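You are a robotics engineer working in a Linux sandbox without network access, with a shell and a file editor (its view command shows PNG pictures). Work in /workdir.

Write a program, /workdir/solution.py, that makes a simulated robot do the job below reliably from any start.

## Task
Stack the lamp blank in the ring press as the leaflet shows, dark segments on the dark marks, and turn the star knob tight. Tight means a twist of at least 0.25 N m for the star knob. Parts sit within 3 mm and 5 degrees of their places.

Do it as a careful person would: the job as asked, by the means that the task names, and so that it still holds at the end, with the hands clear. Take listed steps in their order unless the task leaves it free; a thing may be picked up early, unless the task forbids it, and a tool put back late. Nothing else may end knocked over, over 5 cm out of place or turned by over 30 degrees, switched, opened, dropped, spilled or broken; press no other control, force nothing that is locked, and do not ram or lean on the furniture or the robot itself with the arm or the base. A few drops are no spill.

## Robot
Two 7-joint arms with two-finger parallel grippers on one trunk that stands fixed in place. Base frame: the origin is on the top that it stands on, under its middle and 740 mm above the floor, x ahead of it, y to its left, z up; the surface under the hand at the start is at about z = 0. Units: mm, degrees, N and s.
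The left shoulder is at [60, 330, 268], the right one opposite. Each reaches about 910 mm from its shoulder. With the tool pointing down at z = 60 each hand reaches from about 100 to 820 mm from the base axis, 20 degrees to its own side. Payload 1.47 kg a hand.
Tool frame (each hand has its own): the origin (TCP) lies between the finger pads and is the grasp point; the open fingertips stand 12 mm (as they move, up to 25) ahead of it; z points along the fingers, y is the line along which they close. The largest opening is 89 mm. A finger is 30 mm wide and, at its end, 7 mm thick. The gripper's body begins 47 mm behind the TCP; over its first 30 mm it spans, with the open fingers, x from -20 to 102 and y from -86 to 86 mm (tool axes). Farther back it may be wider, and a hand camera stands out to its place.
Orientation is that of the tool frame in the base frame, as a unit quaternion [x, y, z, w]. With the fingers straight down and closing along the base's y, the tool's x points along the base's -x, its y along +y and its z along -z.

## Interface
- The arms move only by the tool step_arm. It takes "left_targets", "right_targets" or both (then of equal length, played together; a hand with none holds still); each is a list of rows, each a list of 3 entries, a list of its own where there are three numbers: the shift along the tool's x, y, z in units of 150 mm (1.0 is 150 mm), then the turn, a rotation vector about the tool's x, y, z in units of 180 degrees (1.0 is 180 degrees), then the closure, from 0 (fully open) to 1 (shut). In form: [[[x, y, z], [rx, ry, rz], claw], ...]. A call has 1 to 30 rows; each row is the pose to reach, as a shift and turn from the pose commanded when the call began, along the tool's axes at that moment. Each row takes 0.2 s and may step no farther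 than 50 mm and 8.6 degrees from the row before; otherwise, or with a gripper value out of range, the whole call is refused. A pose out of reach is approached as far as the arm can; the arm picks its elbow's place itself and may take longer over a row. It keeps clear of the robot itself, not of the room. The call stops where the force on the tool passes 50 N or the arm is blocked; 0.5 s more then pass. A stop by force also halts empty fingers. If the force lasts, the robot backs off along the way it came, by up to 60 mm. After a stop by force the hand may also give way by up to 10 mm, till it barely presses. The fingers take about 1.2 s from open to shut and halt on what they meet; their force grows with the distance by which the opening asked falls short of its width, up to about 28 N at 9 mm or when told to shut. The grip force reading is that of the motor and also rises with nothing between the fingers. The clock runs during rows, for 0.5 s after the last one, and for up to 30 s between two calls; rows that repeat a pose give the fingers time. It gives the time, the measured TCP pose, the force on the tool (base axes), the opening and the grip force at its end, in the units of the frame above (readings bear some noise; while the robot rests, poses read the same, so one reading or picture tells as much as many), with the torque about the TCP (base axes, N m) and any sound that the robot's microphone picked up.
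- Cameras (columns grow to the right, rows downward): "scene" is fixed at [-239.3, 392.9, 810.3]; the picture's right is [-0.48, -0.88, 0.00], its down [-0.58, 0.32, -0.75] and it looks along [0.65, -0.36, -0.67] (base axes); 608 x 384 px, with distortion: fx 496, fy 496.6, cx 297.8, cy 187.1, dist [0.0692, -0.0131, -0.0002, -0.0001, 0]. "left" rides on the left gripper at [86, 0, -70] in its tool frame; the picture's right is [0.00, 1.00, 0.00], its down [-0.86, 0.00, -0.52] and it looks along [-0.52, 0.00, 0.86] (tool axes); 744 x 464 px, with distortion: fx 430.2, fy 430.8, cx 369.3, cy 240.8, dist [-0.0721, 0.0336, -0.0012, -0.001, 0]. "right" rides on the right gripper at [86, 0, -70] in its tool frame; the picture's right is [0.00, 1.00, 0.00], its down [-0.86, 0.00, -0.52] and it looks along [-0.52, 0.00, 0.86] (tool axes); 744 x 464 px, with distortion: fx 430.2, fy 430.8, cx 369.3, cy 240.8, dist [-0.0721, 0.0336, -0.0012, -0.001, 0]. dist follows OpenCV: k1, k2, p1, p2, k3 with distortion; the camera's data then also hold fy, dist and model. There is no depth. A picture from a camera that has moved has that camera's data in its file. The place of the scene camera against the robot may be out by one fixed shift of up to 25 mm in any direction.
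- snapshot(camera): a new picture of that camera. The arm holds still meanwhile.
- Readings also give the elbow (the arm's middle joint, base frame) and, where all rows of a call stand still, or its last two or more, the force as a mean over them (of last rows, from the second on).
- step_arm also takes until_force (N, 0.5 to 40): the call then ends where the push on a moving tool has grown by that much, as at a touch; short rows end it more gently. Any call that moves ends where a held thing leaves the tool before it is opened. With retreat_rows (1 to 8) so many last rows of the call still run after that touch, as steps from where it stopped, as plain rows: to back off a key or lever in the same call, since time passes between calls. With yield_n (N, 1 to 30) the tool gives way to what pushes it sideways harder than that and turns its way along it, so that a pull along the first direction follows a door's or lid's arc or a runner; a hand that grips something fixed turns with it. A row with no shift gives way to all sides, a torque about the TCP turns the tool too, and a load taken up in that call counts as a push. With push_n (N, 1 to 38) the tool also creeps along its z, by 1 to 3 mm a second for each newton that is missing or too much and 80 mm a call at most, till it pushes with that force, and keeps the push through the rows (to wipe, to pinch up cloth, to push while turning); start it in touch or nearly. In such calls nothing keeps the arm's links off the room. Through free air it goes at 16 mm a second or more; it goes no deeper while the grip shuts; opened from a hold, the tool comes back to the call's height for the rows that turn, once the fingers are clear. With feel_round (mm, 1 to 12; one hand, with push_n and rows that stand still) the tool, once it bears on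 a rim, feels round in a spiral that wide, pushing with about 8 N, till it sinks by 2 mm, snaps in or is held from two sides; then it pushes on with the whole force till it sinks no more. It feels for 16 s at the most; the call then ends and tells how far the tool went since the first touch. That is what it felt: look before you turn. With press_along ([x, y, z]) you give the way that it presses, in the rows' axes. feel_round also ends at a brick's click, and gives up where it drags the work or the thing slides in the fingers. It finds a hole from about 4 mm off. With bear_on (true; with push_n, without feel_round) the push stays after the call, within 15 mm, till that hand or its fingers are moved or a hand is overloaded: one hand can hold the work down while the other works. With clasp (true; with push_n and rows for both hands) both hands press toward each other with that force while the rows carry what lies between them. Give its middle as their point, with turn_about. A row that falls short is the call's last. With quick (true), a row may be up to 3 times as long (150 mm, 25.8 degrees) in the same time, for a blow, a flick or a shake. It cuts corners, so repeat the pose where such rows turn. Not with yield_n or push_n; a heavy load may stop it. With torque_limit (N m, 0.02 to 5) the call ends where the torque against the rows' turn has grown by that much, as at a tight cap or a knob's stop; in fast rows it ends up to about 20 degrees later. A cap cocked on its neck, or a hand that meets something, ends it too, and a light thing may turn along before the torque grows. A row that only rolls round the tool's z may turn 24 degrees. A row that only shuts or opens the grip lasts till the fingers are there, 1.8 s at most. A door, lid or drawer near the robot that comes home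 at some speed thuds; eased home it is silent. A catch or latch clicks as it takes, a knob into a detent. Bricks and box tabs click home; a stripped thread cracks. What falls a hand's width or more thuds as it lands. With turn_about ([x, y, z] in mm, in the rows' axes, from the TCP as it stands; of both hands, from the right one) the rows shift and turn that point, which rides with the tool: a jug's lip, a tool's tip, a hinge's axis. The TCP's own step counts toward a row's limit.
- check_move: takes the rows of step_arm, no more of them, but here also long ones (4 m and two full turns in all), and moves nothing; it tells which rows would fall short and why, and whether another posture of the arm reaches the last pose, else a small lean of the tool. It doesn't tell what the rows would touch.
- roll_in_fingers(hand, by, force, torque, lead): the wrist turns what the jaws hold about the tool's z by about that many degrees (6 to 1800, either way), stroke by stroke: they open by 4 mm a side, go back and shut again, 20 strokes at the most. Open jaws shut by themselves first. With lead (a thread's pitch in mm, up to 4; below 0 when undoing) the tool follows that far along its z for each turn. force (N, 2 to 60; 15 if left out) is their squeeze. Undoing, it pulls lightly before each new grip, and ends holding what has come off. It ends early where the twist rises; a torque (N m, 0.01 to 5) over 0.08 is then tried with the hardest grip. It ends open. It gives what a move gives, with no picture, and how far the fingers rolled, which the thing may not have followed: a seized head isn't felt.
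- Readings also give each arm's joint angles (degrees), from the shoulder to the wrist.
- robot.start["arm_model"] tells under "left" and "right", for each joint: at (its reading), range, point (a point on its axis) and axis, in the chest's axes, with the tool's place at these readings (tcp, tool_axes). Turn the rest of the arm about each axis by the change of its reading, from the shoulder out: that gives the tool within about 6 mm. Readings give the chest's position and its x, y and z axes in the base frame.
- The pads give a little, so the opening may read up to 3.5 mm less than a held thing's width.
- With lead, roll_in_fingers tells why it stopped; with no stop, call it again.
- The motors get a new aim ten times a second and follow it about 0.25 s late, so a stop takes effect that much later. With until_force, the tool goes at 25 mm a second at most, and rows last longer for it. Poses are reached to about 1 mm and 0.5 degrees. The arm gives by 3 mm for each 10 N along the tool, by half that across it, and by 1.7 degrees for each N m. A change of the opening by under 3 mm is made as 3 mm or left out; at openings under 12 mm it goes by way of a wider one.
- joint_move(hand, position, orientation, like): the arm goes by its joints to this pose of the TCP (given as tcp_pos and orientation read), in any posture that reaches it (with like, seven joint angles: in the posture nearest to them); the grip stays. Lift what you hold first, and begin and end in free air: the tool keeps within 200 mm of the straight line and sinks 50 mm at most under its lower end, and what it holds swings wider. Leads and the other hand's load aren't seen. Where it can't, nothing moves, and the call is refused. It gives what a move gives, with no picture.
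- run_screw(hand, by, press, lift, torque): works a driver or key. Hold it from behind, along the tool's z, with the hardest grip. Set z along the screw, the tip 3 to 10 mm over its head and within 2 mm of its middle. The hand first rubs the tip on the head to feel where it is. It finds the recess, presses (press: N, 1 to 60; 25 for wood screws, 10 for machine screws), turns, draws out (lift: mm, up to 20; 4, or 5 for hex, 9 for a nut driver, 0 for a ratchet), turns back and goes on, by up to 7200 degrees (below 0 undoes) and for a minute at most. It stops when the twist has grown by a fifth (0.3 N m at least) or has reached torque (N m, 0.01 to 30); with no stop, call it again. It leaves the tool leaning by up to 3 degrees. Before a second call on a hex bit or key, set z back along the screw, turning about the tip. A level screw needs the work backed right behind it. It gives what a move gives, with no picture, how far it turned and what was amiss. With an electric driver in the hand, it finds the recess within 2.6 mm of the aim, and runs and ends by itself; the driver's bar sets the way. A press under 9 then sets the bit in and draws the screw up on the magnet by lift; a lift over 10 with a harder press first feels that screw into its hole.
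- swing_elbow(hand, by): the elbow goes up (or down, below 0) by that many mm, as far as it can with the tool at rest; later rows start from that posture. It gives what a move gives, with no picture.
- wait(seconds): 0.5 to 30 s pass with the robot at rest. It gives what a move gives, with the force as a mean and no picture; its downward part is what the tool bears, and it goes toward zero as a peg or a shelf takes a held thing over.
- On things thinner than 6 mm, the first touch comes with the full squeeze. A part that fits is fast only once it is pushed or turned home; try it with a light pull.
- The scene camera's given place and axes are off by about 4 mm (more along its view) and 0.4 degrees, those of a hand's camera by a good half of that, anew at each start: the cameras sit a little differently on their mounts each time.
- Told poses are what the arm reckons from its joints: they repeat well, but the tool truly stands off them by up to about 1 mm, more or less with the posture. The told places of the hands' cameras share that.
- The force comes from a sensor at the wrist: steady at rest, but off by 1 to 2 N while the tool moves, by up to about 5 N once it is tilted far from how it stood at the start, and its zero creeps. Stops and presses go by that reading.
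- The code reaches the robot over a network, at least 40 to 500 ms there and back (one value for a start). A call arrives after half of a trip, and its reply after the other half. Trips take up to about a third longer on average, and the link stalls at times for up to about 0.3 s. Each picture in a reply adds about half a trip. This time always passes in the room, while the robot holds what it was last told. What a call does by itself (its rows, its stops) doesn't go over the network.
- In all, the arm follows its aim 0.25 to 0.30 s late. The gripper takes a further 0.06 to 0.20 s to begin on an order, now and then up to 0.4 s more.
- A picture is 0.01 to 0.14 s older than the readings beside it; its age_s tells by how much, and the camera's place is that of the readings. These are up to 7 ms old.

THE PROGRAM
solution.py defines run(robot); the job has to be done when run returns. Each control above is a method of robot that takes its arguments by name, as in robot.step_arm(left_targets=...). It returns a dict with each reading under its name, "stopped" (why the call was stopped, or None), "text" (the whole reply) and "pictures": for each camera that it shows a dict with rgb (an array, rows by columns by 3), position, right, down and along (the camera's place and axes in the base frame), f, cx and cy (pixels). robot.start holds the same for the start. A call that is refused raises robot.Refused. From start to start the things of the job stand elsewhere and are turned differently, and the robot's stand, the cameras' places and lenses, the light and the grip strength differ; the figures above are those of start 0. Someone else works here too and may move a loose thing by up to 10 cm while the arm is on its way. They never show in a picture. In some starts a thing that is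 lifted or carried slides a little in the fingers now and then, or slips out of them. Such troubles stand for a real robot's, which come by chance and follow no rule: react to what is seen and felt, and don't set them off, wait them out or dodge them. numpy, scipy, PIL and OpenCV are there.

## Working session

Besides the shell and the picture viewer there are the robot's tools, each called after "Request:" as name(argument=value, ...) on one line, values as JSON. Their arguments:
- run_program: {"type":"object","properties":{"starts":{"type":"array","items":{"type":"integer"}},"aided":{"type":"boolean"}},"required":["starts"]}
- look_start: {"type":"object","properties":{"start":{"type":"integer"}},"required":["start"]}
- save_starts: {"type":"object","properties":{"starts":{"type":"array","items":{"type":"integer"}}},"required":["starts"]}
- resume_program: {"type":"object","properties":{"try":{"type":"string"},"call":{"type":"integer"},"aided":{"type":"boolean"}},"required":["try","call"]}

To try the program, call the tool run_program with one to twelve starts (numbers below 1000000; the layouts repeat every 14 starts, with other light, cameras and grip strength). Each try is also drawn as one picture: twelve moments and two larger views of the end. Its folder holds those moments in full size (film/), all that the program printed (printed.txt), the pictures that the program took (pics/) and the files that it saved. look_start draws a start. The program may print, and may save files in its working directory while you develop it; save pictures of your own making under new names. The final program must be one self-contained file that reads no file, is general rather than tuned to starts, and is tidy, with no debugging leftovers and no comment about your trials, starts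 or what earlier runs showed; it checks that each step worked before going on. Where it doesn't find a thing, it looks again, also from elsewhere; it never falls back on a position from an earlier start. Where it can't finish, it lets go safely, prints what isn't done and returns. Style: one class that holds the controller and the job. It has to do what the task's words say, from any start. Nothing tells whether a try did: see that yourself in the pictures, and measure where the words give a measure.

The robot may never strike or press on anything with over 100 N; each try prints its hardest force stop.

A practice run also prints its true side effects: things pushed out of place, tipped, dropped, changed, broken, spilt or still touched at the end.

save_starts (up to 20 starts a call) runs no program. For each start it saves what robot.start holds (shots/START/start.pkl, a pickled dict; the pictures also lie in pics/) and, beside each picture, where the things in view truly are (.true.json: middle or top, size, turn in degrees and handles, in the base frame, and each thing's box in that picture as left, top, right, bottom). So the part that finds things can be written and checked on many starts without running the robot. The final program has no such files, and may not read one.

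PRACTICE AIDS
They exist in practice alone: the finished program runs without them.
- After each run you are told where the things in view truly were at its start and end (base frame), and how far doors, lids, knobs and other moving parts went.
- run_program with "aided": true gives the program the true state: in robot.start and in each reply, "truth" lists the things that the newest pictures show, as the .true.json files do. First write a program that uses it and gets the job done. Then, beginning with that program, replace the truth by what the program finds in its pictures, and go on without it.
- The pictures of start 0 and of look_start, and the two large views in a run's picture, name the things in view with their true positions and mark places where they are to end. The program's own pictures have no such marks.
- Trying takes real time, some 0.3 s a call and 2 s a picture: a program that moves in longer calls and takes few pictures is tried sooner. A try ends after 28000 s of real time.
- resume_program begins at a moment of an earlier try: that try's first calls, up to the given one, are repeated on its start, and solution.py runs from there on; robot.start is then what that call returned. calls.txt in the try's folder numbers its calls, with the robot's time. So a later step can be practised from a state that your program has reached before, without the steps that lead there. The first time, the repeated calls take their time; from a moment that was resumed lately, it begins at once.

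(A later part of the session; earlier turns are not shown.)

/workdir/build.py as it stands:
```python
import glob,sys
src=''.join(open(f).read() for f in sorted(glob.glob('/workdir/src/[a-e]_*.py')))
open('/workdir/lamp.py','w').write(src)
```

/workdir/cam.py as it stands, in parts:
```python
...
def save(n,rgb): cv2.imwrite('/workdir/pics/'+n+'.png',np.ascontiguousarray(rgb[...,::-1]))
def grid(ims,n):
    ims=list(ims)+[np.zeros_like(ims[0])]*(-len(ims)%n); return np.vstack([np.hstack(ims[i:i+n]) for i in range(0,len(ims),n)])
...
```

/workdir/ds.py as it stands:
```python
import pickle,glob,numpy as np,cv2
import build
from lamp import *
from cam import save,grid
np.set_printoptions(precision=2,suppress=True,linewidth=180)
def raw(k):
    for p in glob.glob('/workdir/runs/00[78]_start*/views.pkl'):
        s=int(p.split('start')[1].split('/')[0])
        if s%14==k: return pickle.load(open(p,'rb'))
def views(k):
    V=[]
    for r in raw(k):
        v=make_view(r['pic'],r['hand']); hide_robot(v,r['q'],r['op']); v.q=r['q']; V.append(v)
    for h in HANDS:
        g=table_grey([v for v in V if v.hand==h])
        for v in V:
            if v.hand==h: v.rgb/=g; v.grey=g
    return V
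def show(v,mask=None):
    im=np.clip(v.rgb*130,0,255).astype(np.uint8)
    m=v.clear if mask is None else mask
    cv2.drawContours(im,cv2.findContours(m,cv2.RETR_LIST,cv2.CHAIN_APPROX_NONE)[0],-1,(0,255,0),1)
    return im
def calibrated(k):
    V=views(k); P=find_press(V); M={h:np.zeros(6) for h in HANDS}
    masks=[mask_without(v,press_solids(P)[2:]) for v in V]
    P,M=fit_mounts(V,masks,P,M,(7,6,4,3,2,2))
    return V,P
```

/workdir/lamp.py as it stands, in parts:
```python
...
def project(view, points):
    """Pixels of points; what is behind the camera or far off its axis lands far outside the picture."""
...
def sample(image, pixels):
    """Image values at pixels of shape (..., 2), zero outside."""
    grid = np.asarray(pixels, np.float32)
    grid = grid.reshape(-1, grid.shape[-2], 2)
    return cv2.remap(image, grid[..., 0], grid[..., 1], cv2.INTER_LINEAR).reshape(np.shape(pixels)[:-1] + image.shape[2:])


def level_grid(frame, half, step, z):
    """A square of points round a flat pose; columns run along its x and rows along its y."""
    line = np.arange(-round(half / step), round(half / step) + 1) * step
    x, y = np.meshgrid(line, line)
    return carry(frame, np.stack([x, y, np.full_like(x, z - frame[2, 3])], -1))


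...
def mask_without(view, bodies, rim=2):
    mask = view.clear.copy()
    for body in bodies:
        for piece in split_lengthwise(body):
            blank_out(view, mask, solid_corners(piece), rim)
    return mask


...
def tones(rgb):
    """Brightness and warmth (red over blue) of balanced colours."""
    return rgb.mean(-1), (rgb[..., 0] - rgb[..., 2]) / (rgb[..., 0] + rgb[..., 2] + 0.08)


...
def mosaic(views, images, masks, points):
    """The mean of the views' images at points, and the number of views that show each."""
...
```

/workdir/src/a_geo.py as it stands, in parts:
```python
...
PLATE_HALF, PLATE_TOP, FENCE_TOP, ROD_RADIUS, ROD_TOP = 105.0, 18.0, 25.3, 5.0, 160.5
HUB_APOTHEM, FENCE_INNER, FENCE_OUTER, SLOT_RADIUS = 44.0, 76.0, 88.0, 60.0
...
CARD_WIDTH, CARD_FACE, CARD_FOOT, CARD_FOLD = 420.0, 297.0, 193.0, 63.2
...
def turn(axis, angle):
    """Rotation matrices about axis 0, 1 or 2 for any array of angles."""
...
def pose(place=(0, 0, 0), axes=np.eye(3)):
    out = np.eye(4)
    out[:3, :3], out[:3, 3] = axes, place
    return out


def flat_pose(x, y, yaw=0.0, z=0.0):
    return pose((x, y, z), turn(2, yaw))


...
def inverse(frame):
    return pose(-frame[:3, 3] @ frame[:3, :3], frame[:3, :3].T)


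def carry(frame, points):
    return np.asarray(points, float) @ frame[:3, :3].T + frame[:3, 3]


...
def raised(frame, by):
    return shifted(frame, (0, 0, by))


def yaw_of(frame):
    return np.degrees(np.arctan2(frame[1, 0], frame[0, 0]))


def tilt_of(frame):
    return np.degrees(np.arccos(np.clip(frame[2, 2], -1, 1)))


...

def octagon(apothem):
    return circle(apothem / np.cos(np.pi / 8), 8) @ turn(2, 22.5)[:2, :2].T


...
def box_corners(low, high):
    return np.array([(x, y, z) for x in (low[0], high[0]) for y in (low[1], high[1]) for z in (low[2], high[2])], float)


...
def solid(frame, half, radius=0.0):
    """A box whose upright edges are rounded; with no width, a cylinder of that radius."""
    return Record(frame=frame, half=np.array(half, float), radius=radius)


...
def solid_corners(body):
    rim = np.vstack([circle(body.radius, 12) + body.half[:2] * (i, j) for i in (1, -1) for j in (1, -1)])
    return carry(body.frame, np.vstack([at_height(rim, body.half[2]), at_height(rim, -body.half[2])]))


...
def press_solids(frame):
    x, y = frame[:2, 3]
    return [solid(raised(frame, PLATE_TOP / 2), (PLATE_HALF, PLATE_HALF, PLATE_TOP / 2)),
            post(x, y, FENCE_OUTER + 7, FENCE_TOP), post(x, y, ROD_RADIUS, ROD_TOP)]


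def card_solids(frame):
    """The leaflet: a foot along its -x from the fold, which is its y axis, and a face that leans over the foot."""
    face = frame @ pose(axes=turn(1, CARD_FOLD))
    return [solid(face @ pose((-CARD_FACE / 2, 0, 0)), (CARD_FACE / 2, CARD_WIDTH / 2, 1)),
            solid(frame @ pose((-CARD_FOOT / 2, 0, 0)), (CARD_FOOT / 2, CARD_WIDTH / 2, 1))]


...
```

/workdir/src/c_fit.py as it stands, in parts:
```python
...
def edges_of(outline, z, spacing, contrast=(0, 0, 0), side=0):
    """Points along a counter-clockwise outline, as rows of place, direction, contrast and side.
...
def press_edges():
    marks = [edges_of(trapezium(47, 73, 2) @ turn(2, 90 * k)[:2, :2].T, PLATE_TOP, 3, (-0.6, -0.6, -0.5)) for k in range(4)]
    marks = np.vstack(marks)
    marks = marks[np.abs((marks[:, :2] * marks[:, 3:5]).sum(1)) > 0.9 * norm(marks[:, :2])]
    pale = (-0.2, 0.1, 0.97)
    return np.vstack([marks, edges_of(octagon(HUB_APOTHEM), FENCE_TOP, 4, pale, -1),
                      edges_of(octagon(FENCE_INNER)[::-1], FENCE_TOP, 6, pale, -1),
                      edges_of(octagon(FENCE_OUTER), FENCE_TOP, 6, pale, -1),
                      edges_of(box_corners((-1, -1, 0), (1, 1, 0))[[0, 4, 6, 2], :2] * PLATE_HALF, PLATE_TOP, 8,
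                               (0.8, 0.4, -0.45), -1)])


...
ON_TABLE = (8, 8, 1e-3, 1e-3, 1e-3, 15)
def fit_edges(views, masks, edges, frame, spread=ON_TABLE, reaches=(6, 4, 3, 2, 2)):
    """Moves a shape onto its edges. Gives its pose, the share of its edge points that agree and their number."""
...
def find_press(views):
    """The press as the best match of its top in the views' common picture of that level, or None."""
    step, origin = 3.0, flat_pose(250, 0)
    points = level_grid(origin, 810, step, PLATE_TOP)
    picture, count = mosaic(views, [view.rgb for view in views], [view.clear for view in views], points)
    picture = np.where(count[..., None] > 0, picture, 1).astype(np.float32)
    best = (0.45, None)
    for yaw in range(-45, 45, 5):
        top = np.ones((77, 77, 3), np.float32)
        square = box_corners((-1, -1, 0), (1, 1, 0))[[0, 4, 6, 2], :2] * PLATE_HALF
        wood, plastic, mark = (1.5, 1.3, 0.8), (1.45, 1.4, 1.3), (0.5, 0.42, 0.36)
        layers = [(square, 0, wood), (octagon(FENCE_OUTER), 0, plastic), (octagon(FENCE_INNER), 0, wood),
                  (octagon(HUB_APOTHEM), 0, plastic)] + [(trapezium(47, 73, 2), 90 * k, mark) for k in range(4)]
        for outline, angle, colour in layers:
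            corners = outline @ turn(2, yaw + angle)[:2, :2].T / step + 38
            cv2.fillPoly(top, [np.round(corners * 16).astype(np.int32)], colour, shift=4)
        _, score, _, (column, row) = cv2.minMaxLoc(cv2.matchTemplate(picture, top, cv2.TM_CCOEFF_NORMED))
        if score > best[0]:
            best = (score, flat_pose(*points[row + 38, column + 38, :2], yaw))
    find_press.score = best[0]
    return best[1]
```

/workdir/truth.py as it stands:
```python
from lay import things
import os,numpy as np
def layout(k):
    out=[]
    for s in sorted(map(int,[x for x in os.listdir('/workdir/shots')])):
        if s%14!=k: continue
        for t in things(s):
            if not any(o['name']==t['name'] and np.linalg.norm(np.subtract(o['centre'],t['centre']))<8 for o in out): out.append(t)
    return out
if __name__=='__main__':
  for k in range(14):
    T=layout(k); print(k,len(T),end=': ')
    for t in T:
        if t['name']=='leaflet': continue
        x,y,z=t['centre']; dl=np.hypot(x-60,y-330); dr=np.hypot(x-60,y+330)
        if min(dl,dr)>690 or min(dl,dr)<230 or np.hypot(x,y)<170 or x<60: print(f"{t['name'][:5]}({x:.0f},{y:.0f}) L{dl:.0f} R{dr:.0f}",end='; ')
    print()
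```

View /workdir/pics/a.png

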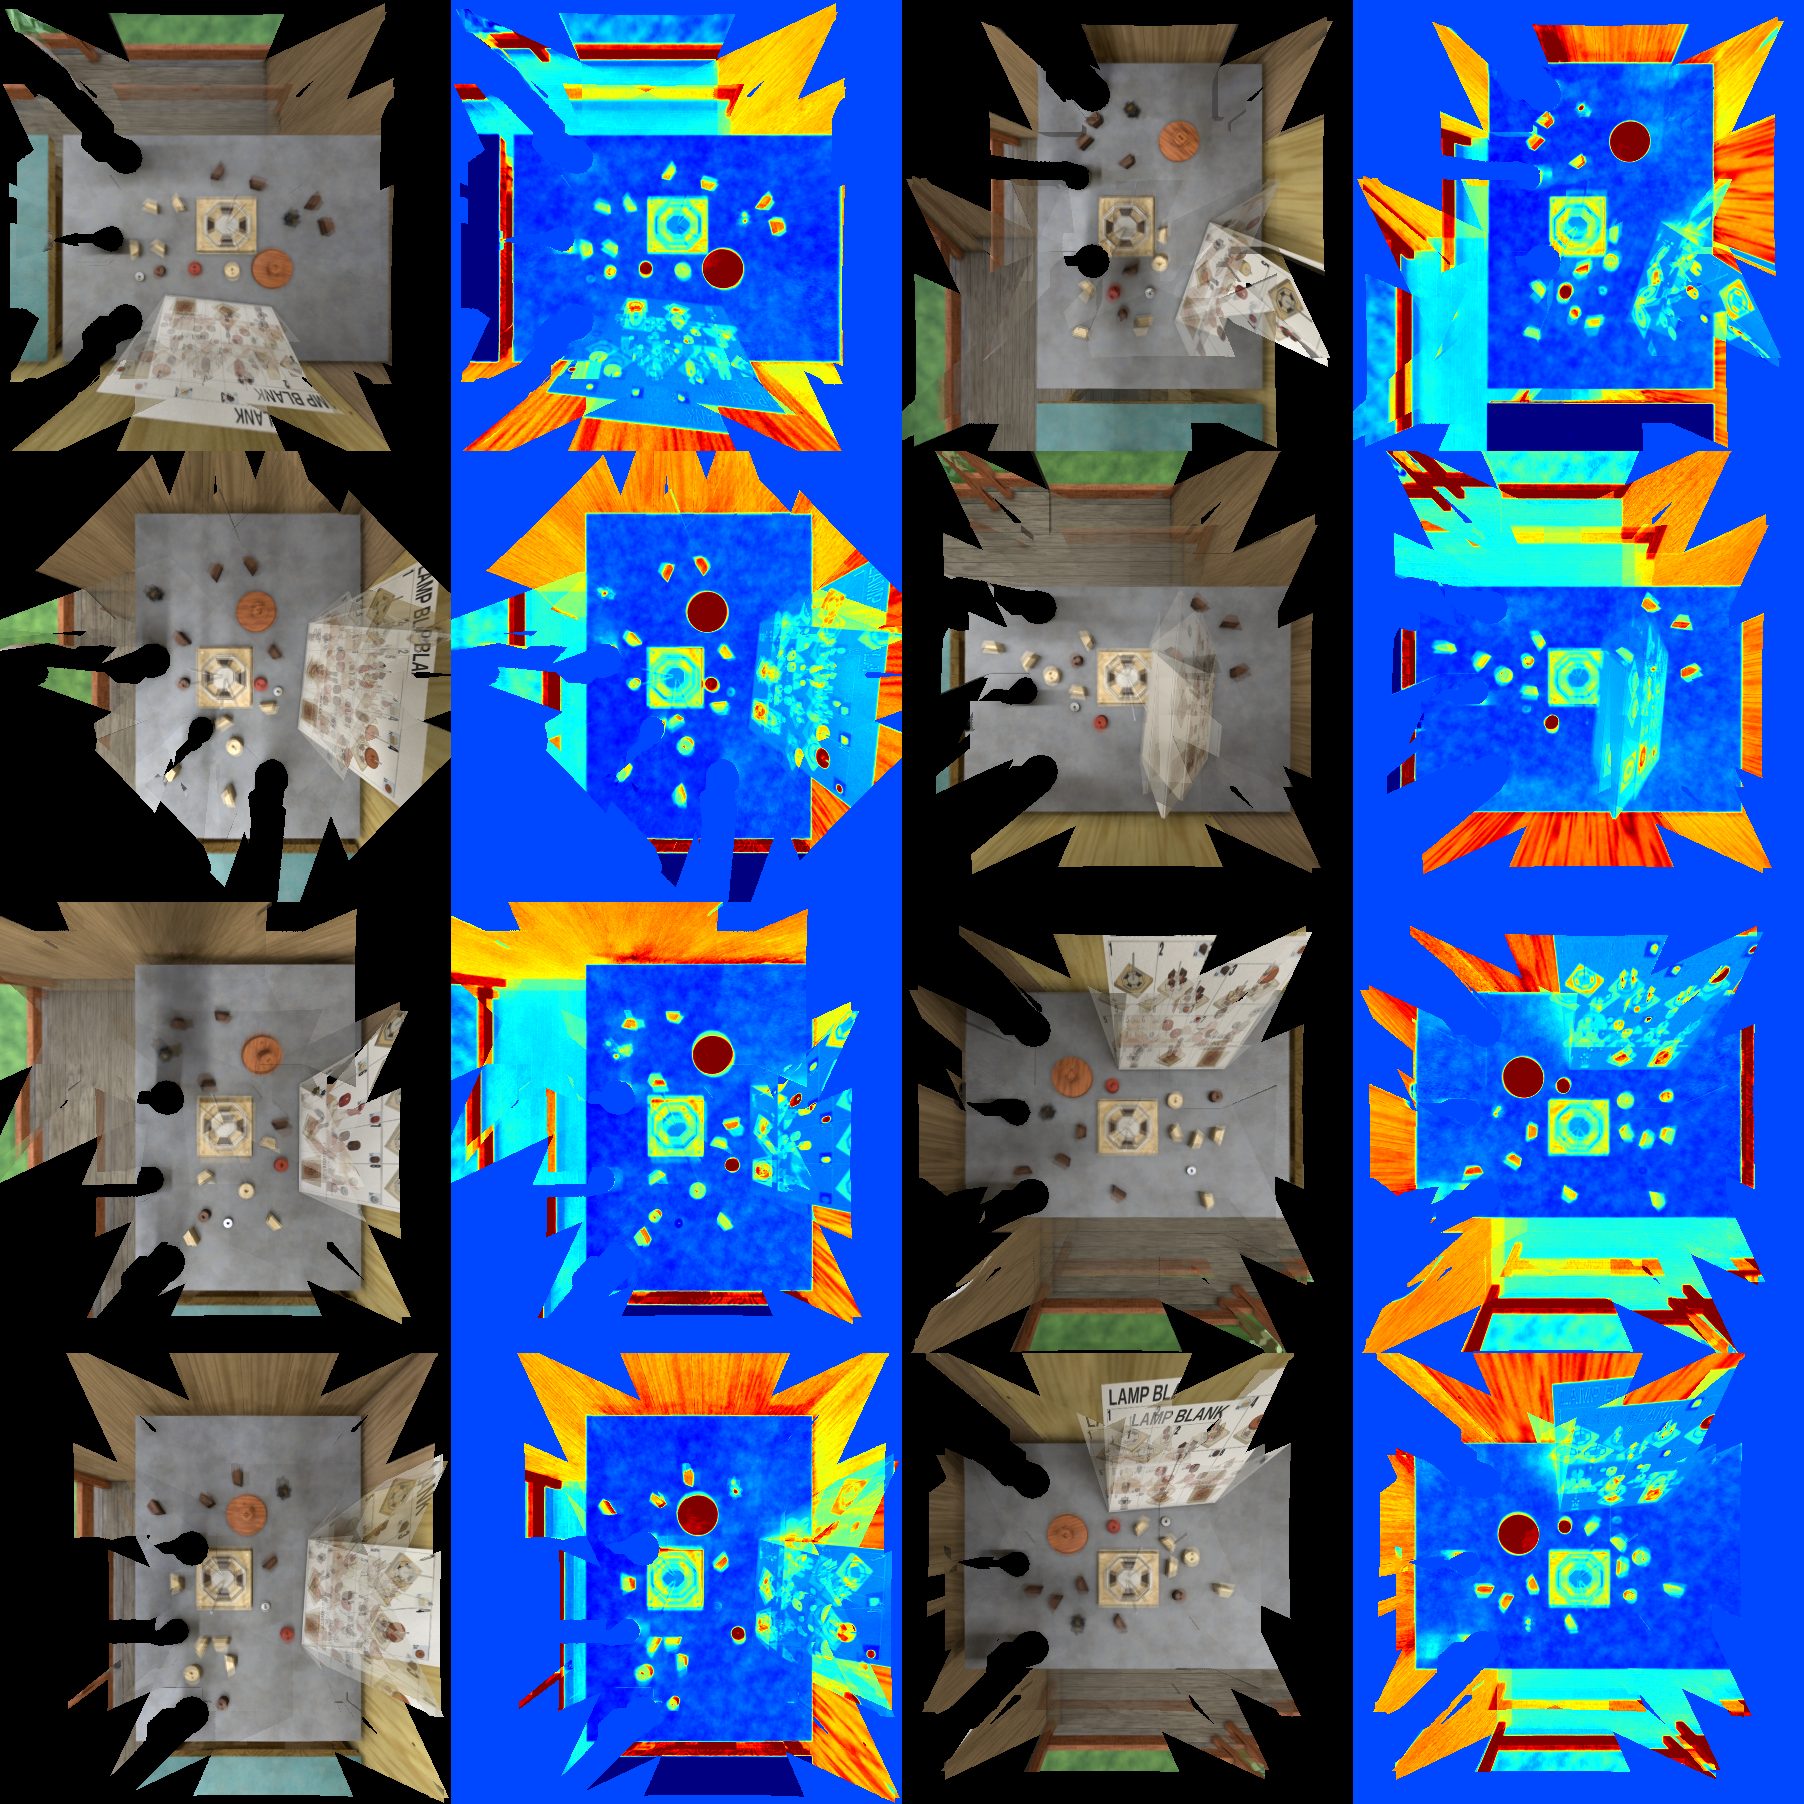

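```bash
cd /workdir; python3 - <<'E'
s=open('src/c_fit.py').read()
s=s.replace("box_corners((-1, -1, 0), (1, 1, 0))[[0, 4, 6, 2], :2] * PLATE_HALF","oblong(PLATE_HALF, PLATE_HALF)")
s=s.replace("        square = oblong(PLATE_HALF, PLATE_HALF)\n","").replace("[(square, 0, wood), (octagon(FENCE_OUTER), 0, plastic), (octagon(FENCE_INNER), 0, wood),\n                  (octagon(HUB_APOTHEM), 0, plastic)] + [","[(oblong(PLATE_HALF, PLATE_HALF), 0, wood), (octagon(FENCE_OUTER), 0, plastic),\n                  (octagon(FENCE_INNER), 0, wood), (octagon(HUB_APOTHEM), 0, plastic)]\n        layers += [")
s=s.replace("edges_of(oblong(PLATE_HALF, PLATE_HALF), PLATE_TOP, 8,\n                               (0.8, 0.4, -0.45), -1)])","edges_of(oblong(PLATE_HALF, PLATE_HALF), PLATE_TOP, 8, (0.8, 0.4, -0.45), -1)])")
s=s.replace("    find_press.score = best[0]\n","")
open('src/c_fit.py','w').write(s)
s=open('src/a_geo.py').read()
s=s.replace("def octagon(apothem):","""def oblong(half_x, half_y):
    return np.array([(-1, -1), (1, -1), (1, 1), (-1, 1.0)]) * (half_x, half_y)


def octagon(apothem):""")
open('src/a_geo.py','w').write(s)
E
cat > src/d_find.py <<'E'


# ---------------------------------------------------------------- finding things

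def paper_image(view):
    """1 where a view shows the leaflet's paper or its print, -1 elsewhere."""
    bright, warm = tones(cv2.blur(view.rgb, (5, 5)))
    paper = ((warm > 0.075 - 0.13 * (bright - 1)) & (warm < 0.11) & (bright > 1.05) & (view.clear > 0)).astype(np.uint8)
    paper = cv2.morphologyEx(paper, cv2.MORPH_CLOSE, np.ones((7, 7), np.uint8))
    outlines = cv2.findContours(paper, cv2.RETR_EXTERNAL, cv2.CHAIN_APPROX_SIMPLE)[0]
    cv2.drawContours(paper, outlines, -1, 1, -1)
    return cv2.morphologyEx(paper, cv2.MORPH_OPEN, np.ones((9, 9), np.uint8)).astype(np.float32) * 2 - 1


def find_card(views, masks):
    """The leaflet's pose, standing on its foot, lying on its face or pitched like a tent; None if it isn't seen."""
    images = [paper_image(view) for view in views]
    step, rim, origin = 12.0, 32, flat_pose(250, 0)
    across = np.linspace(-0.47, 0.47, 9) * CARD_WIDTH
    best = (0.15, None)
    for pitch in (0.0, 180 - CARD_FOLD, 257.5):
        rest = pose(axes=turn(1, pitch))
        section = np.vstack([carry(panel.frame, np.outer(shares, (panel.half[0], 0, 0)))
                             for panel, shares in zip(card_solids(rest), (np.linspace(-1, 1, 7), np.linspace(-1, 0.5, 3)))])
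        rest, section = raised(rest, -section[:, 2].min()), section - (0, 0, section[:, 2].min())
        votes = [mosaic(views, images, masks, level_grid(origin, 780 + rim * step, step, z))[0] for z in section[:, 2]]
        size = len(votes[0]) - 2 * rim
        for yaw in range(0, 360, 5):
            total = 0
            for vote, (x, _, _) in zip(votes, section):
                for column, row in np.round(np.c_[np.full(9, x), across] @ turn(2, yaw)[:2, :2].T / step).astype(int) + rim:
                    total = total + vote[row:row + size, column:column + size]
            _, score, _, (column, row) = cv2.minMaxLoc(total / (9 * len(section)))
            if score > best[0]:
                best = (score, origin @ flat_pose(column * step - 780, row * step - 780, yaw) @ rest)
    find_card.score = best[0]
    return None if best[1] is None else refit_card(views, masks, best[1], (20, 16, 12, 9, 6, 4, 3, 2))


def refit_card(views, masks, frame, reaches):
    """Moves the leaflet onto its edges; only where it stands on its foot is it taken to lie flat."""
    standing = tilt_of(frame) < 3
    edges = []
    for panel in card_solids(np.eye(4))[:1 if standing else 2]:
        rows = edges_of(oblong(*panel.half[:2]), 0, 8)
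        edges.append(np.c_[carry(panel.frame, rows[:, :3]), rows[:, 3:6] @ panel.frame[:3, :3].T, rows[:, 6:]])
    out = fit_edges(views, masks, np.vstack(edges), frame, ON_TABLE if standing else (8, 8, 8, 1, 2, 4), reaches)
    refit_card.out = out[1:]
    return out[0]


def find_table(views, masks, press):
    """For each of the press's four sides, how far off the table ends and whether a wall may stand there."""
    images, step, sides = [tones(view.rgb)[1] for view in views], 3.0, []
    distances = np.arange(150, 1100, step)
    for k in range(4):
        x, y = np.meshgrid(distances, np.arange(-330, 331, 6.0))
        warm, count = mosaic(views, images, masks, carry(press @ flat_pose(0, 0, 90 * k), np.stack([x, y, 0 * x], -1)))
        usable = (count[:, :-6] > 0) & (count[:, 6:] > 0) & (np.abs(warm[:, :-6]) < 0.05)
        rises = (usable & (warm[:, 6:] - warm[:, :-6] > 0.05)).sum(0)
        edges = np.flatnonzero((rises > 0.6 * usable.sum(0)) & (rises >= 8))
        if len(edges):
            index = int(np.mean(edges[edges < edges[0] + 8])) + 3
            beyond = warm[:, index + 3:index + 45][count[:, index + 3:index + 45] > 0]
            sides.append((distances[index], np.percentile(beyond, 30) > 0.15))
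        else:
            sides.append((distances[np.flatnonzero(usable.sum(0) >= 4).max(initial=0) + 6], True))
    return sides


def side_solids(press, sides):
    """The walls, as thick slabs beyond the table's edges."""
    return [solid(press @ flat_pose(0, 0, 90 * k) @ pose((distance + 502, 0, 0)), (500, 3000, 3000))
            for k, (distance, wall) in enumerate(sides) if wall]


def inside_table(press, sides, points):
    """How far inside the table's edges points lie."""
    local = carry(inverse(press), points)
    return np.min([distance - local @ turn(2, 90 * k)[:, 0] for k, (distance, _) in enumerate(sides)], 0)
E
cat > t4.py <<'E'
from ds import *
import time
from truth import layout
ims=[]
for k in range(14):
    V,P=calibrated(k); t=time.time()
    masks=[mask_without(v,press_solids(P)) for v in V]
    C=find_card(V,masks); t1=time.time()
    masks=[mask_without(v,press_solids(P)+card_solids(C),6) for v in V]
    S=find_table(V,masks,P)
    cs=np.vstack([solid_corners(b) for b in card_solids(C)]); loc=cs@turn(2,yaw_of(C)); mid=turn(2,yaw_of(C))@((loc.max(0)+loc.min(0))/2)
    tr=[(t['centre'],t['yaw']) for t in layout(k) if t['name']=='leaflet']
    print(k,round(find_card.score,2),np.round(refit_card.out,2),mid,yaw_of(C).round(1),tilt_of(C).round(1),tr,[(int(a),bool(b)) for a,b in S],np.round([t1-t,time.time()-t1],1))
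    if k in (1,3):
        for v,m in zip(V,masks):
            im=show(v,m); cv2.drawContours(im,cv2.findContours((paper_image(v)>0).astype(np.uint8),cv2.RETR_LIST,1)[0],-1,(255,0,0),2); ims.append(cv2.resize(im,None,fx=.62,fy=.62,interpolation=cv2.INTER_AREA))
save('a',grid(ims,4))
E
python3 t4.py
```

```text
0 0.61 [  0.35 180.  ] [ 243.89 -532.2    70.4 ] -81.2 103.3 [([420.0, -339.0, 133.0], 174.0)] [(651, True), (360, False), (651, False), (540, False)] [0.6 0.1]
1 0.45 [ 0.2 41. ] [ 680.57 -435.59  132.27] -118.2 0.0 [] [(534, True), (645, True), (360, False), (651, False)] [0.5 0.1]
2 0.96 [  0.34 279.  ] [ 535.97 -339.28   88.45] -36.9 101.5 [([499.0, -210.0, 133.0], -141.0)] [(537, False), (648, True), (360, False), (648, False)] [0.6 0.1]
3 0.47 [ 0.15 81.  ] [501.07 -76.63 132.27] -2.0 0.0 [([633.0, -52.0, 87.0], -95.0)] [(648, True), (357, False), (648, False), (537, True)] [0.6 0.1]
4 0.6 [ 0.21 93.  ] [ 317.99 -357.14  132.27] -50.4 0.0 [([421.0, -342.0, 133.0], 180.0)] [(651, True), (360, False), (654, False), (684, False)] [0.6 0.1]
5 0.99 [  0.25 153.  ] [ 345.3  -530.21  101.58] -115.4 101.0 [([393.0, -357.0, 133.0], -180.0)] [(648, True), (360, False), (654, False), (537, False)] [0.6 0.1]
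6 0.69 [  0.45 199.  ] [756.99 144.65  91.28] 30.3 96.8 [([682.0, 167.0, 133.0], -90.0)] [(696, True), (651, True), (360, False), (651, False)] [0.6 0.1]
7 0.79 [  0.3 153. ] [657.38 409.45  94.16] 98.5 99.2 [([614.0, 271.0, 133.0], 0.0)] [(648, True), (531, True), (645, True), (360, False)] [0.6 0.1]
8 0.88 [  0.29 228.  ] [748.75 136.49  93.95] 3.4 101.7 [([606.0, 152.0, 133.0], -94.0)] [(537, True), (648, True), (360, False), (651, False)] [0.6 0.1]
9 0.89 [  0.24 178.  ] [ 413.83 -484.36  106.26] 88.0 115.2 [([438.0, -338.0, 133.0], 175.0)] [(642, True), (360, False), (654, False), (843, True)] [0.6 0.1]
10 0.67 [  0.34 182.  ] [ 440.78 -507.18  105.4 ] -114.4 98.1 [([449.0, -338.0, 133.0], -174.0)] [(639, False), (357, False), (648, False), (540, False)] [0.6 0.1]Traceback (most recent call last):
  File "/workdir/t4.py", line 9, in <module>
    masks=[mask_without(v,press_solids(P)+card_solids(C),6) for v in V]
                                          ~~~~~~~~~~~^^^
  File "/workdir/lamp.py", line 276, in card_solids
    face = frame @ pose(axes=turn(1, CARD_FOLD))
           ~~~~~~^~~~~~~~~~~~~~~~~~~~~~~~~~~~~~~
ValueError: matmul: Input operand 0 does not have enough dimensions (has 0, gufunc core with signature (n?,k),(k,m?)->(n?,m?) requires 1)
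```

View /workdir/pics/a.png

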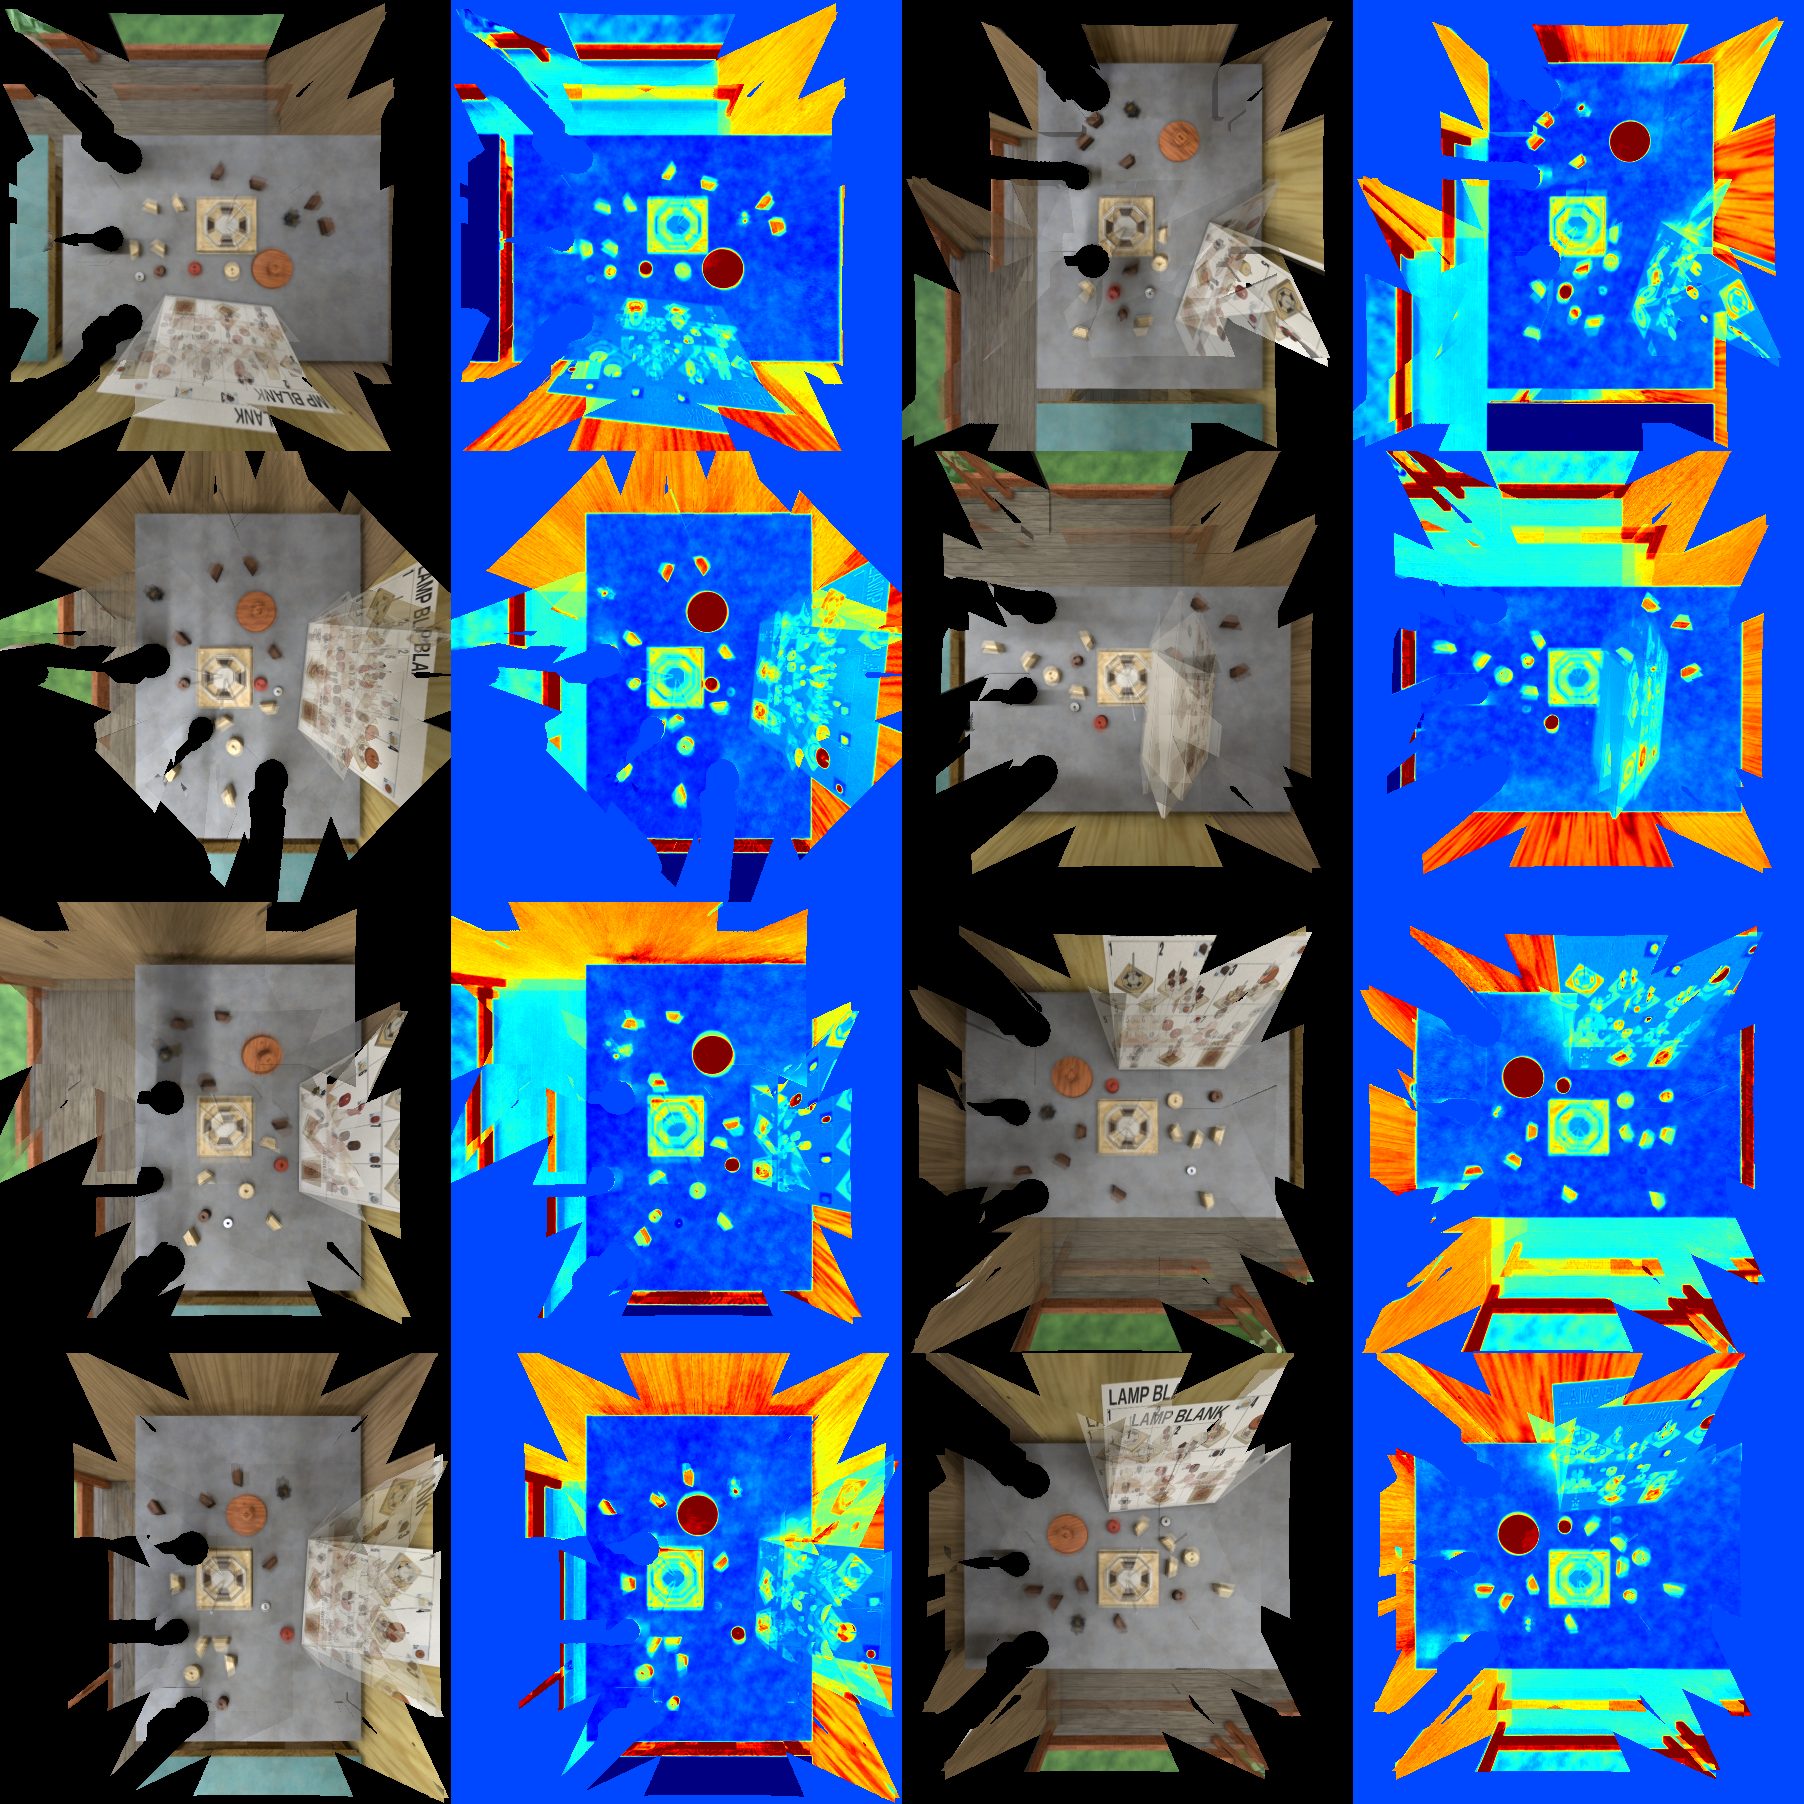

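```bash
cd /workdir; cat > t5.py <<'E'
from ds import *
ims=[]
for k in (0,3,11,4):
    V,P=calibrated(k)
    for v in V:
        im=show(v); cv2.drawContours(im,cv2.findContours((paper_image(v)>0).astype(np.uint8),cv2.RETR_LIST,1)[0],-1,(255,0,0),3); ims.append(cv2.resize(im,None,fx=.4,fy=.4,interpolation=cv2.INTER_AREA))
save('a',grid(ims,6))
V,P=calibrated(11)
for i,v in enumerate(V):
    b,w=tones(cv2.blur(v.rgb,(5,5))); m=(b>1.2)&(w<.1)&(v.clear>0)
    if m.sum()>5000: print(i,np.percentile(b[m],[10,50,90]),np.percentile(w[m],[10,50,90])*10)
E
python3 t5.py
```

```text
0 [1.28 1.42 1.52] [0.17 0.41 0.63]
1 [1.25 1.42 1.55] [0.13 0.3  0.41]
2 [1.21 1.23 1.52] [-0.19 -0.09  0.44]
3 [1.21 1.25 1.51] [-0.16 -0.05  0.34]
4 [1.22 1.28 1.38] [0.19 0.28 0.48]
5 [1.21 1.24 1.39] [0.17 0.27 0.34]
6 [1.24 1.41 1.58] [0.13 0.29 0.39]
7 [1.21 1.25 1.51] [-0.17 -0.02  0.41]
```

View /workdir/pics/a.png

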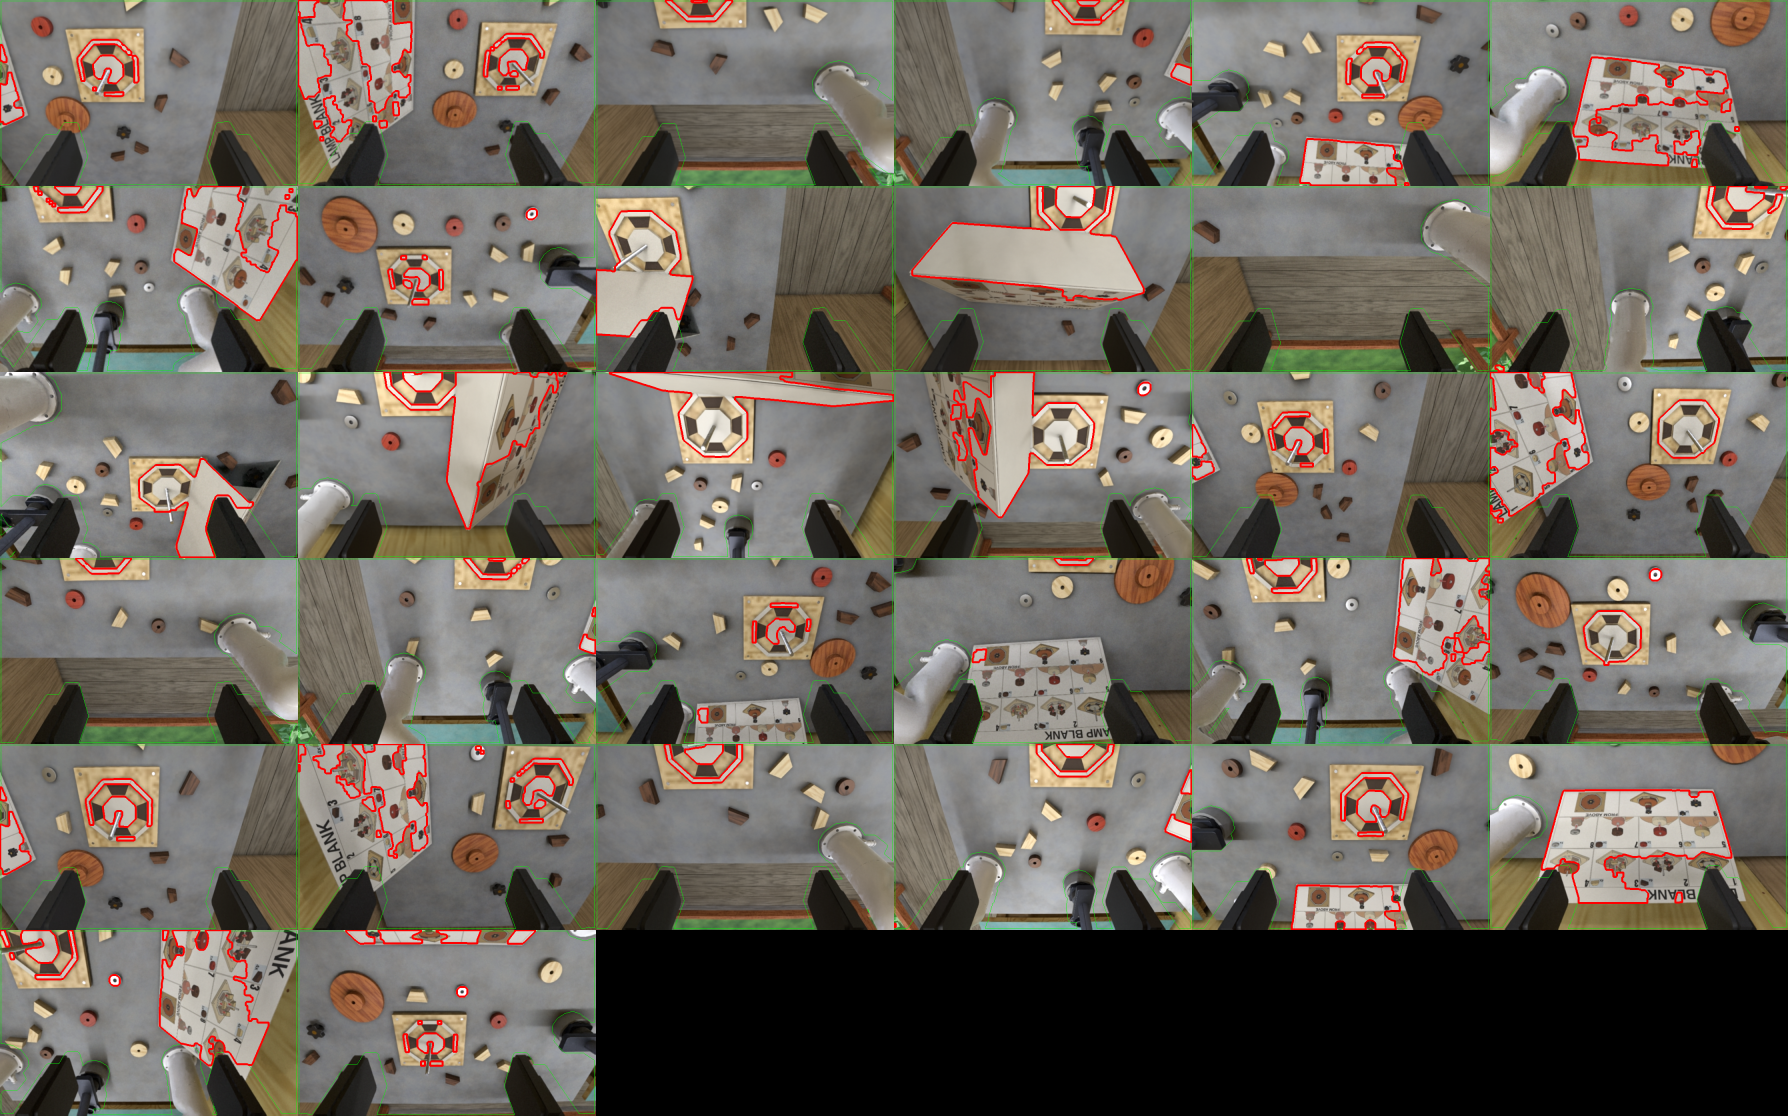

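```bash
cd /workdir; python3 - <<'E'
s=open('src/d_find.py').read()
a=s.index('def paper_image'); b=s.index('def find_table')
s=s[:a]+'''def paper_image(view):
    """Rises from the table, the floor and the walls to the leaflet's paper; its print is mostly closed over."""
    bright, warm = tones(cv2.blur(view.rgb, (3, 3)))
    paper = np.log(bright + 0.1) + 3 * np.minimum(warm, 0.12 - warm)
    return cv2.GaussianBlur(cv2.morphologyEx(paper, cv2.MORPH_CLOSE, np.ones((9, 9), np.uint8)), (0, 0), 3)


def card_edges(panels, spacing):
    """The outlines of the leaflet's face and, for two panels, of its foot, less the fold between them."""
    edges = []
    for panel in card_solids(np.eye(4))[:panels]:
        rows = edges_of(oblong(*panel.half[:2]), 0, spacing)
        rows = rows[(rows[:, 4] < 0.5) | (panels == 1)]
        edges.append(np.c_[carry(panel.frame, rows[:, :3]), rows[:, 3:6] @ panel.frame[:3, :3].T, rows[:, 6:]])
    return np.vstack(edges)


def find_card(views, masks):
    """The leaflet's pose, standing on its foot or pitched like a tent; None if it isn't seen."""
    images = [paper_image(view) for view in views]
    masks = [cv2.erode(mask, np.ones((15, 15), np.uint8)) for mask in masks]
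    step, rim, half, origin, slopes, guesses = 8.0, 46, 776.0, flat_pose(250, 0), {}, []
    for pitch, panels in ((0.0, 1), (257.5, 2)):
        rest, edges = pose(axes=turn(1, pitch)), card_edges(panels, 30)
        rest = raised(rest, -carry(rest, edges[:, :3])[:, 2].min())
        points = carry(rest, edges[:, :3])
        inward = np.where(np.abs(edges[:, 4:5]) > 0.5, (1, 0, 0), (0, 1, 0)) * np.sign(points.mean(0) - points)
        for z in set(points[:, 2].round()):
            grid, total, count = level_grid(origin, half + rim * step, step, z), 0, 0
            for view, image, mask in zip(views, images, masks):
                pixels = project(view, grid)
                slope, seen = np.array(np.gradient(sample(image, pixels))[::-1]), sample(mask, pixels).astype(np.float32)
                total, count = total + seen * slope / (np.hypot(*slope) + 0.05), count + seen
            slopes[z] = total / (count + 0.5)
        size, scores = round(2 * half / step) + 1, []
        for yaw in range(0, 360, 3):
            total = np.zeros((size, size), np.float32)
            for (x, y, z), (dx, dy, _) in zip(points @ turn(2, yaw).T, (inward @ turn(2, yaw).T).astype(np.float32)):
                row, column = round(y / step) + rim, round(x / step) + rim
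                slope = slopes[z.round()][:, row:row + size, column:column + size]
                total += dx * slope[0] + dy * slope[1]
            _, score, _, (column, row) = cv2.minMaxLoc(total / len(points))
            scores.append((score, origin @ flat_pose(column * step - half, row * step - half, yaw) @ rest))
        guesses += sorted(scores, key=lambda item: -item[0])[:3]
    fits = [refit_card(views, masks, guess, (12, 9, 6, 4, 3, 2, 2)) for _, guess in guesses]
    find_card.all = [(round(g[0], 2), round(f[1], 2), f[2]) for g, f in zip(guesses, fits)]
    frame, share, count = max(fits, key=lambda fit: fit[1] * fit[2])
    return frame if share > 0.45 and count > 50 else None


def refit_card(views, masks, frame, reaches):
    """Moves the leaflet onto its edges; only where it stands on its foot is it taken to lie flat."""
    if tilt_of(frame) < 3:
        return fit_edges(views, masks, card_edges(1, 8), frame, ON_TABLE, reaches)
    return fit_edges(views, masks, card_edges(2, 8), frame, (8, 8, 8, 1, 2, 4), reaches)


'''+s[b:]
open('src/d_find.py','w').write(s)
s=open('t4.py').read()
s=s.replace("round(find_card.score,2),np.round(refit_card.out,2),","").replace("t1=time.time()\n","t1=time.time(); print(find_card.all)\n    if C is None: continue\n").replace("; cv2.drawContours(im,cv2.findContours((paper_image(v)>0).astype(np.uint8),cv2.RETR_LIST,1)[0],-1,(255,0,0),2)","")
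open('t4.py','w').write(s)
E
python3 t4.py
```

```text
[(0.43, 0.51, 215), (0.4, 0.5, 209), (0.4, 0.57, 243), (0.27, 0.49, 295), (0.23, 0.49, 297), (0.21, 0.51, 324)]
0 [ 416.91 -377.25   88.69] -94.3 107.4 [([420.0, -339.0, 133.0], 174.0)] [(651, True), (360, False), (651, False), (816, True)] [1.5 0.1]
[(0.32, 0.68, 180), (0.3, 0.69, 181), (0.26, 0.68, 180), (0.27, 0.51, 221), (0.26, 0.29, 165), (0.25, 0.5, 175)]
1 [ 546.06 -402.    132.27] 160.4 0.0 [] [(534, True), (645, True), (360, False), (651, False)] [1.4 0.1]
[(0.42, 0.48, 218), (0.42, 0.49, 219), (0.36, 0.49, 220), (0.26, 0.22, 104), (0.25, 0.29, 122), (0.24, 0.53, 352)]
2 [ 522.98 -239.84   99.37] -52.0 103.3 [([499.0, -210.0, 133.0], -141.0)] [(540, False), (648, True), (360, False), (648, False)] [1.4 0.1]
[(0.23, 0.3, 120), (0.22, 0.61, 69), (0.22, 0.7, 55), (0.25, 0.46, 270), (0.25, 0.43, 253), (0.23, 0.32, 196)]
3 [614.81 -83.45  93.4 ] -2.4 104.4 [([633.0, -52.0, 87.0], -95.0)] [(648, True), (357, False), (648, False), (537, True)] [1.4 0.1]
[(0.4, 0.56, 274), (0.37, 0.55, 277), (0.33, 0.53, 263), (0.24, 0.54, 368), (0.24, 0.52, 351), (0.23, 0.54, 367)]
4 [ 406.81 -381.02   96.39] -90.2 104.5 [([421.0, -342.0, 133.0], 180.0)] [(651, True), (360, False), (654, False), (684, False)] [1.3 0.1]
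[(0.46, 0.61, 242), (0.39, 0.61, 242), (0.38, 0.61, 240), (0.26, 0.56, 302), (0.26, 0.57, 304), (0.24, 0.52, 312)]
5 [ 393.2  -397.73   92.34] -90.9 104.6 [([393.0, -357.0, 133.0], -180.0)] [(648, True), (360, False), (654, False), (843, True)] [1.4 0.1]
[(0.31, 0.81, 172), (0.29, 0.81, 172), (0.27, 0.27, 101), (0.29, 0.26, 106), (0.28, 0.26, 104), (0.27, 0.57, 192)]
6 [686.23 165.96 132.27] 179.6 0.0 [([682.0, 167.0, 133.0], -90.0)] [(537, True), (651, True), (360, False), (651, False)] [1.4 0.1]
[(0.42, 0.81, 287), (0.37, 0.82, 288), (0.33, 0.81, 287), (0.3, 0.57, 311), (0.29, 0.59, 322), (0.25, 0.63, 309)]
7 [612.47 272.36 132.27] -89.7 0.0 [([614.0, 271.0, 133.0], 0.0)] [(648, True), (531, True), (645, True), (360, False)] [1.4 0.1]
[(0.44, 0.85, 381), (0.42, 0.85, 380), (0.37, 0.85, 380), (0.38, 0.49, 363), (0.36, 0.49, 361), (0.34, 0.55, 351)]
8 [607.86 152.7  132.27] 176.6 0.0 [([606.0, 152.0, 133.0], -94.0)] [(537, True), (648, True), (360, False), (651, False)] [1.3 0.1]
[(0.46, 0.56, 232), (0.44, 0.64, 269), (0.41, 0.55, 228), (0.27, 0.54, 332), (0.26, 0.53, 325), (0.22, 0.54, 323)]
9 [ 439.8  -376.57   95.49] -93.6 104.9 [([438.0, -338.0, 133.0], 175.0)] [(642, True), (360, False), (654, False), (843, True)] [1.3 0.1]
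[(0.49, 0.53, 224), (0.45, 0.53, 224), (0.42, 0.52, 219), (0.25, 0.51, 312), (0.23, 0.51, 311), (0.22, 0.47, 269)]
10 [ 457.67 -377.42   94.55] -82.7 104.4 [([449.0, -338.0, 133.0], -174.0)] [(639, False), (357, False), (648, False), (540, False)] [1.3 0.1]
[(0.45, 0.74, 244), (0.38, 0.74, 244), (0.32, 0.74, 245), (0.28, 0.57, 284), (0.26, 0.64, 349), (0.25, 0.66, 310)]
11 [ 365.39 -394.59   86.66] -88.2 106.2 [([368.0, -355.0, 133.0], -176.0)] [(645, True), (360, False), (651, False), (546, False)] [1.3 0.1]
[(0.42, 0.62, 236), (0.42, 0.63, 240), (0.39, 0.62, 238), (0.26, 0.55, 284), (0.24, 0.2, 102), (0.24, 0.5, 255)]
12 [563.   361.33  97.89] 94.3 103.0 [([566.0, 322.0, 133.0], 5.0)] [(651, True), (537, False), (651, True), (360, False)] [1.3 0.1]
[(0.43, 0.66, 229), (0.37, 0.66, 229), (0.35, 0.66, 230), (0.27, 0.55, 304), (0.26, 0.55, 305), (0.22, 0.52, 289)]
13 [ 401.15 -348.12   89.74] -89.5 105.4 [([402.0, -308.0, 133.0], -179.0)] [(645, True), (363, False), (654, False), (837, True)] [1.4 0.1]
```

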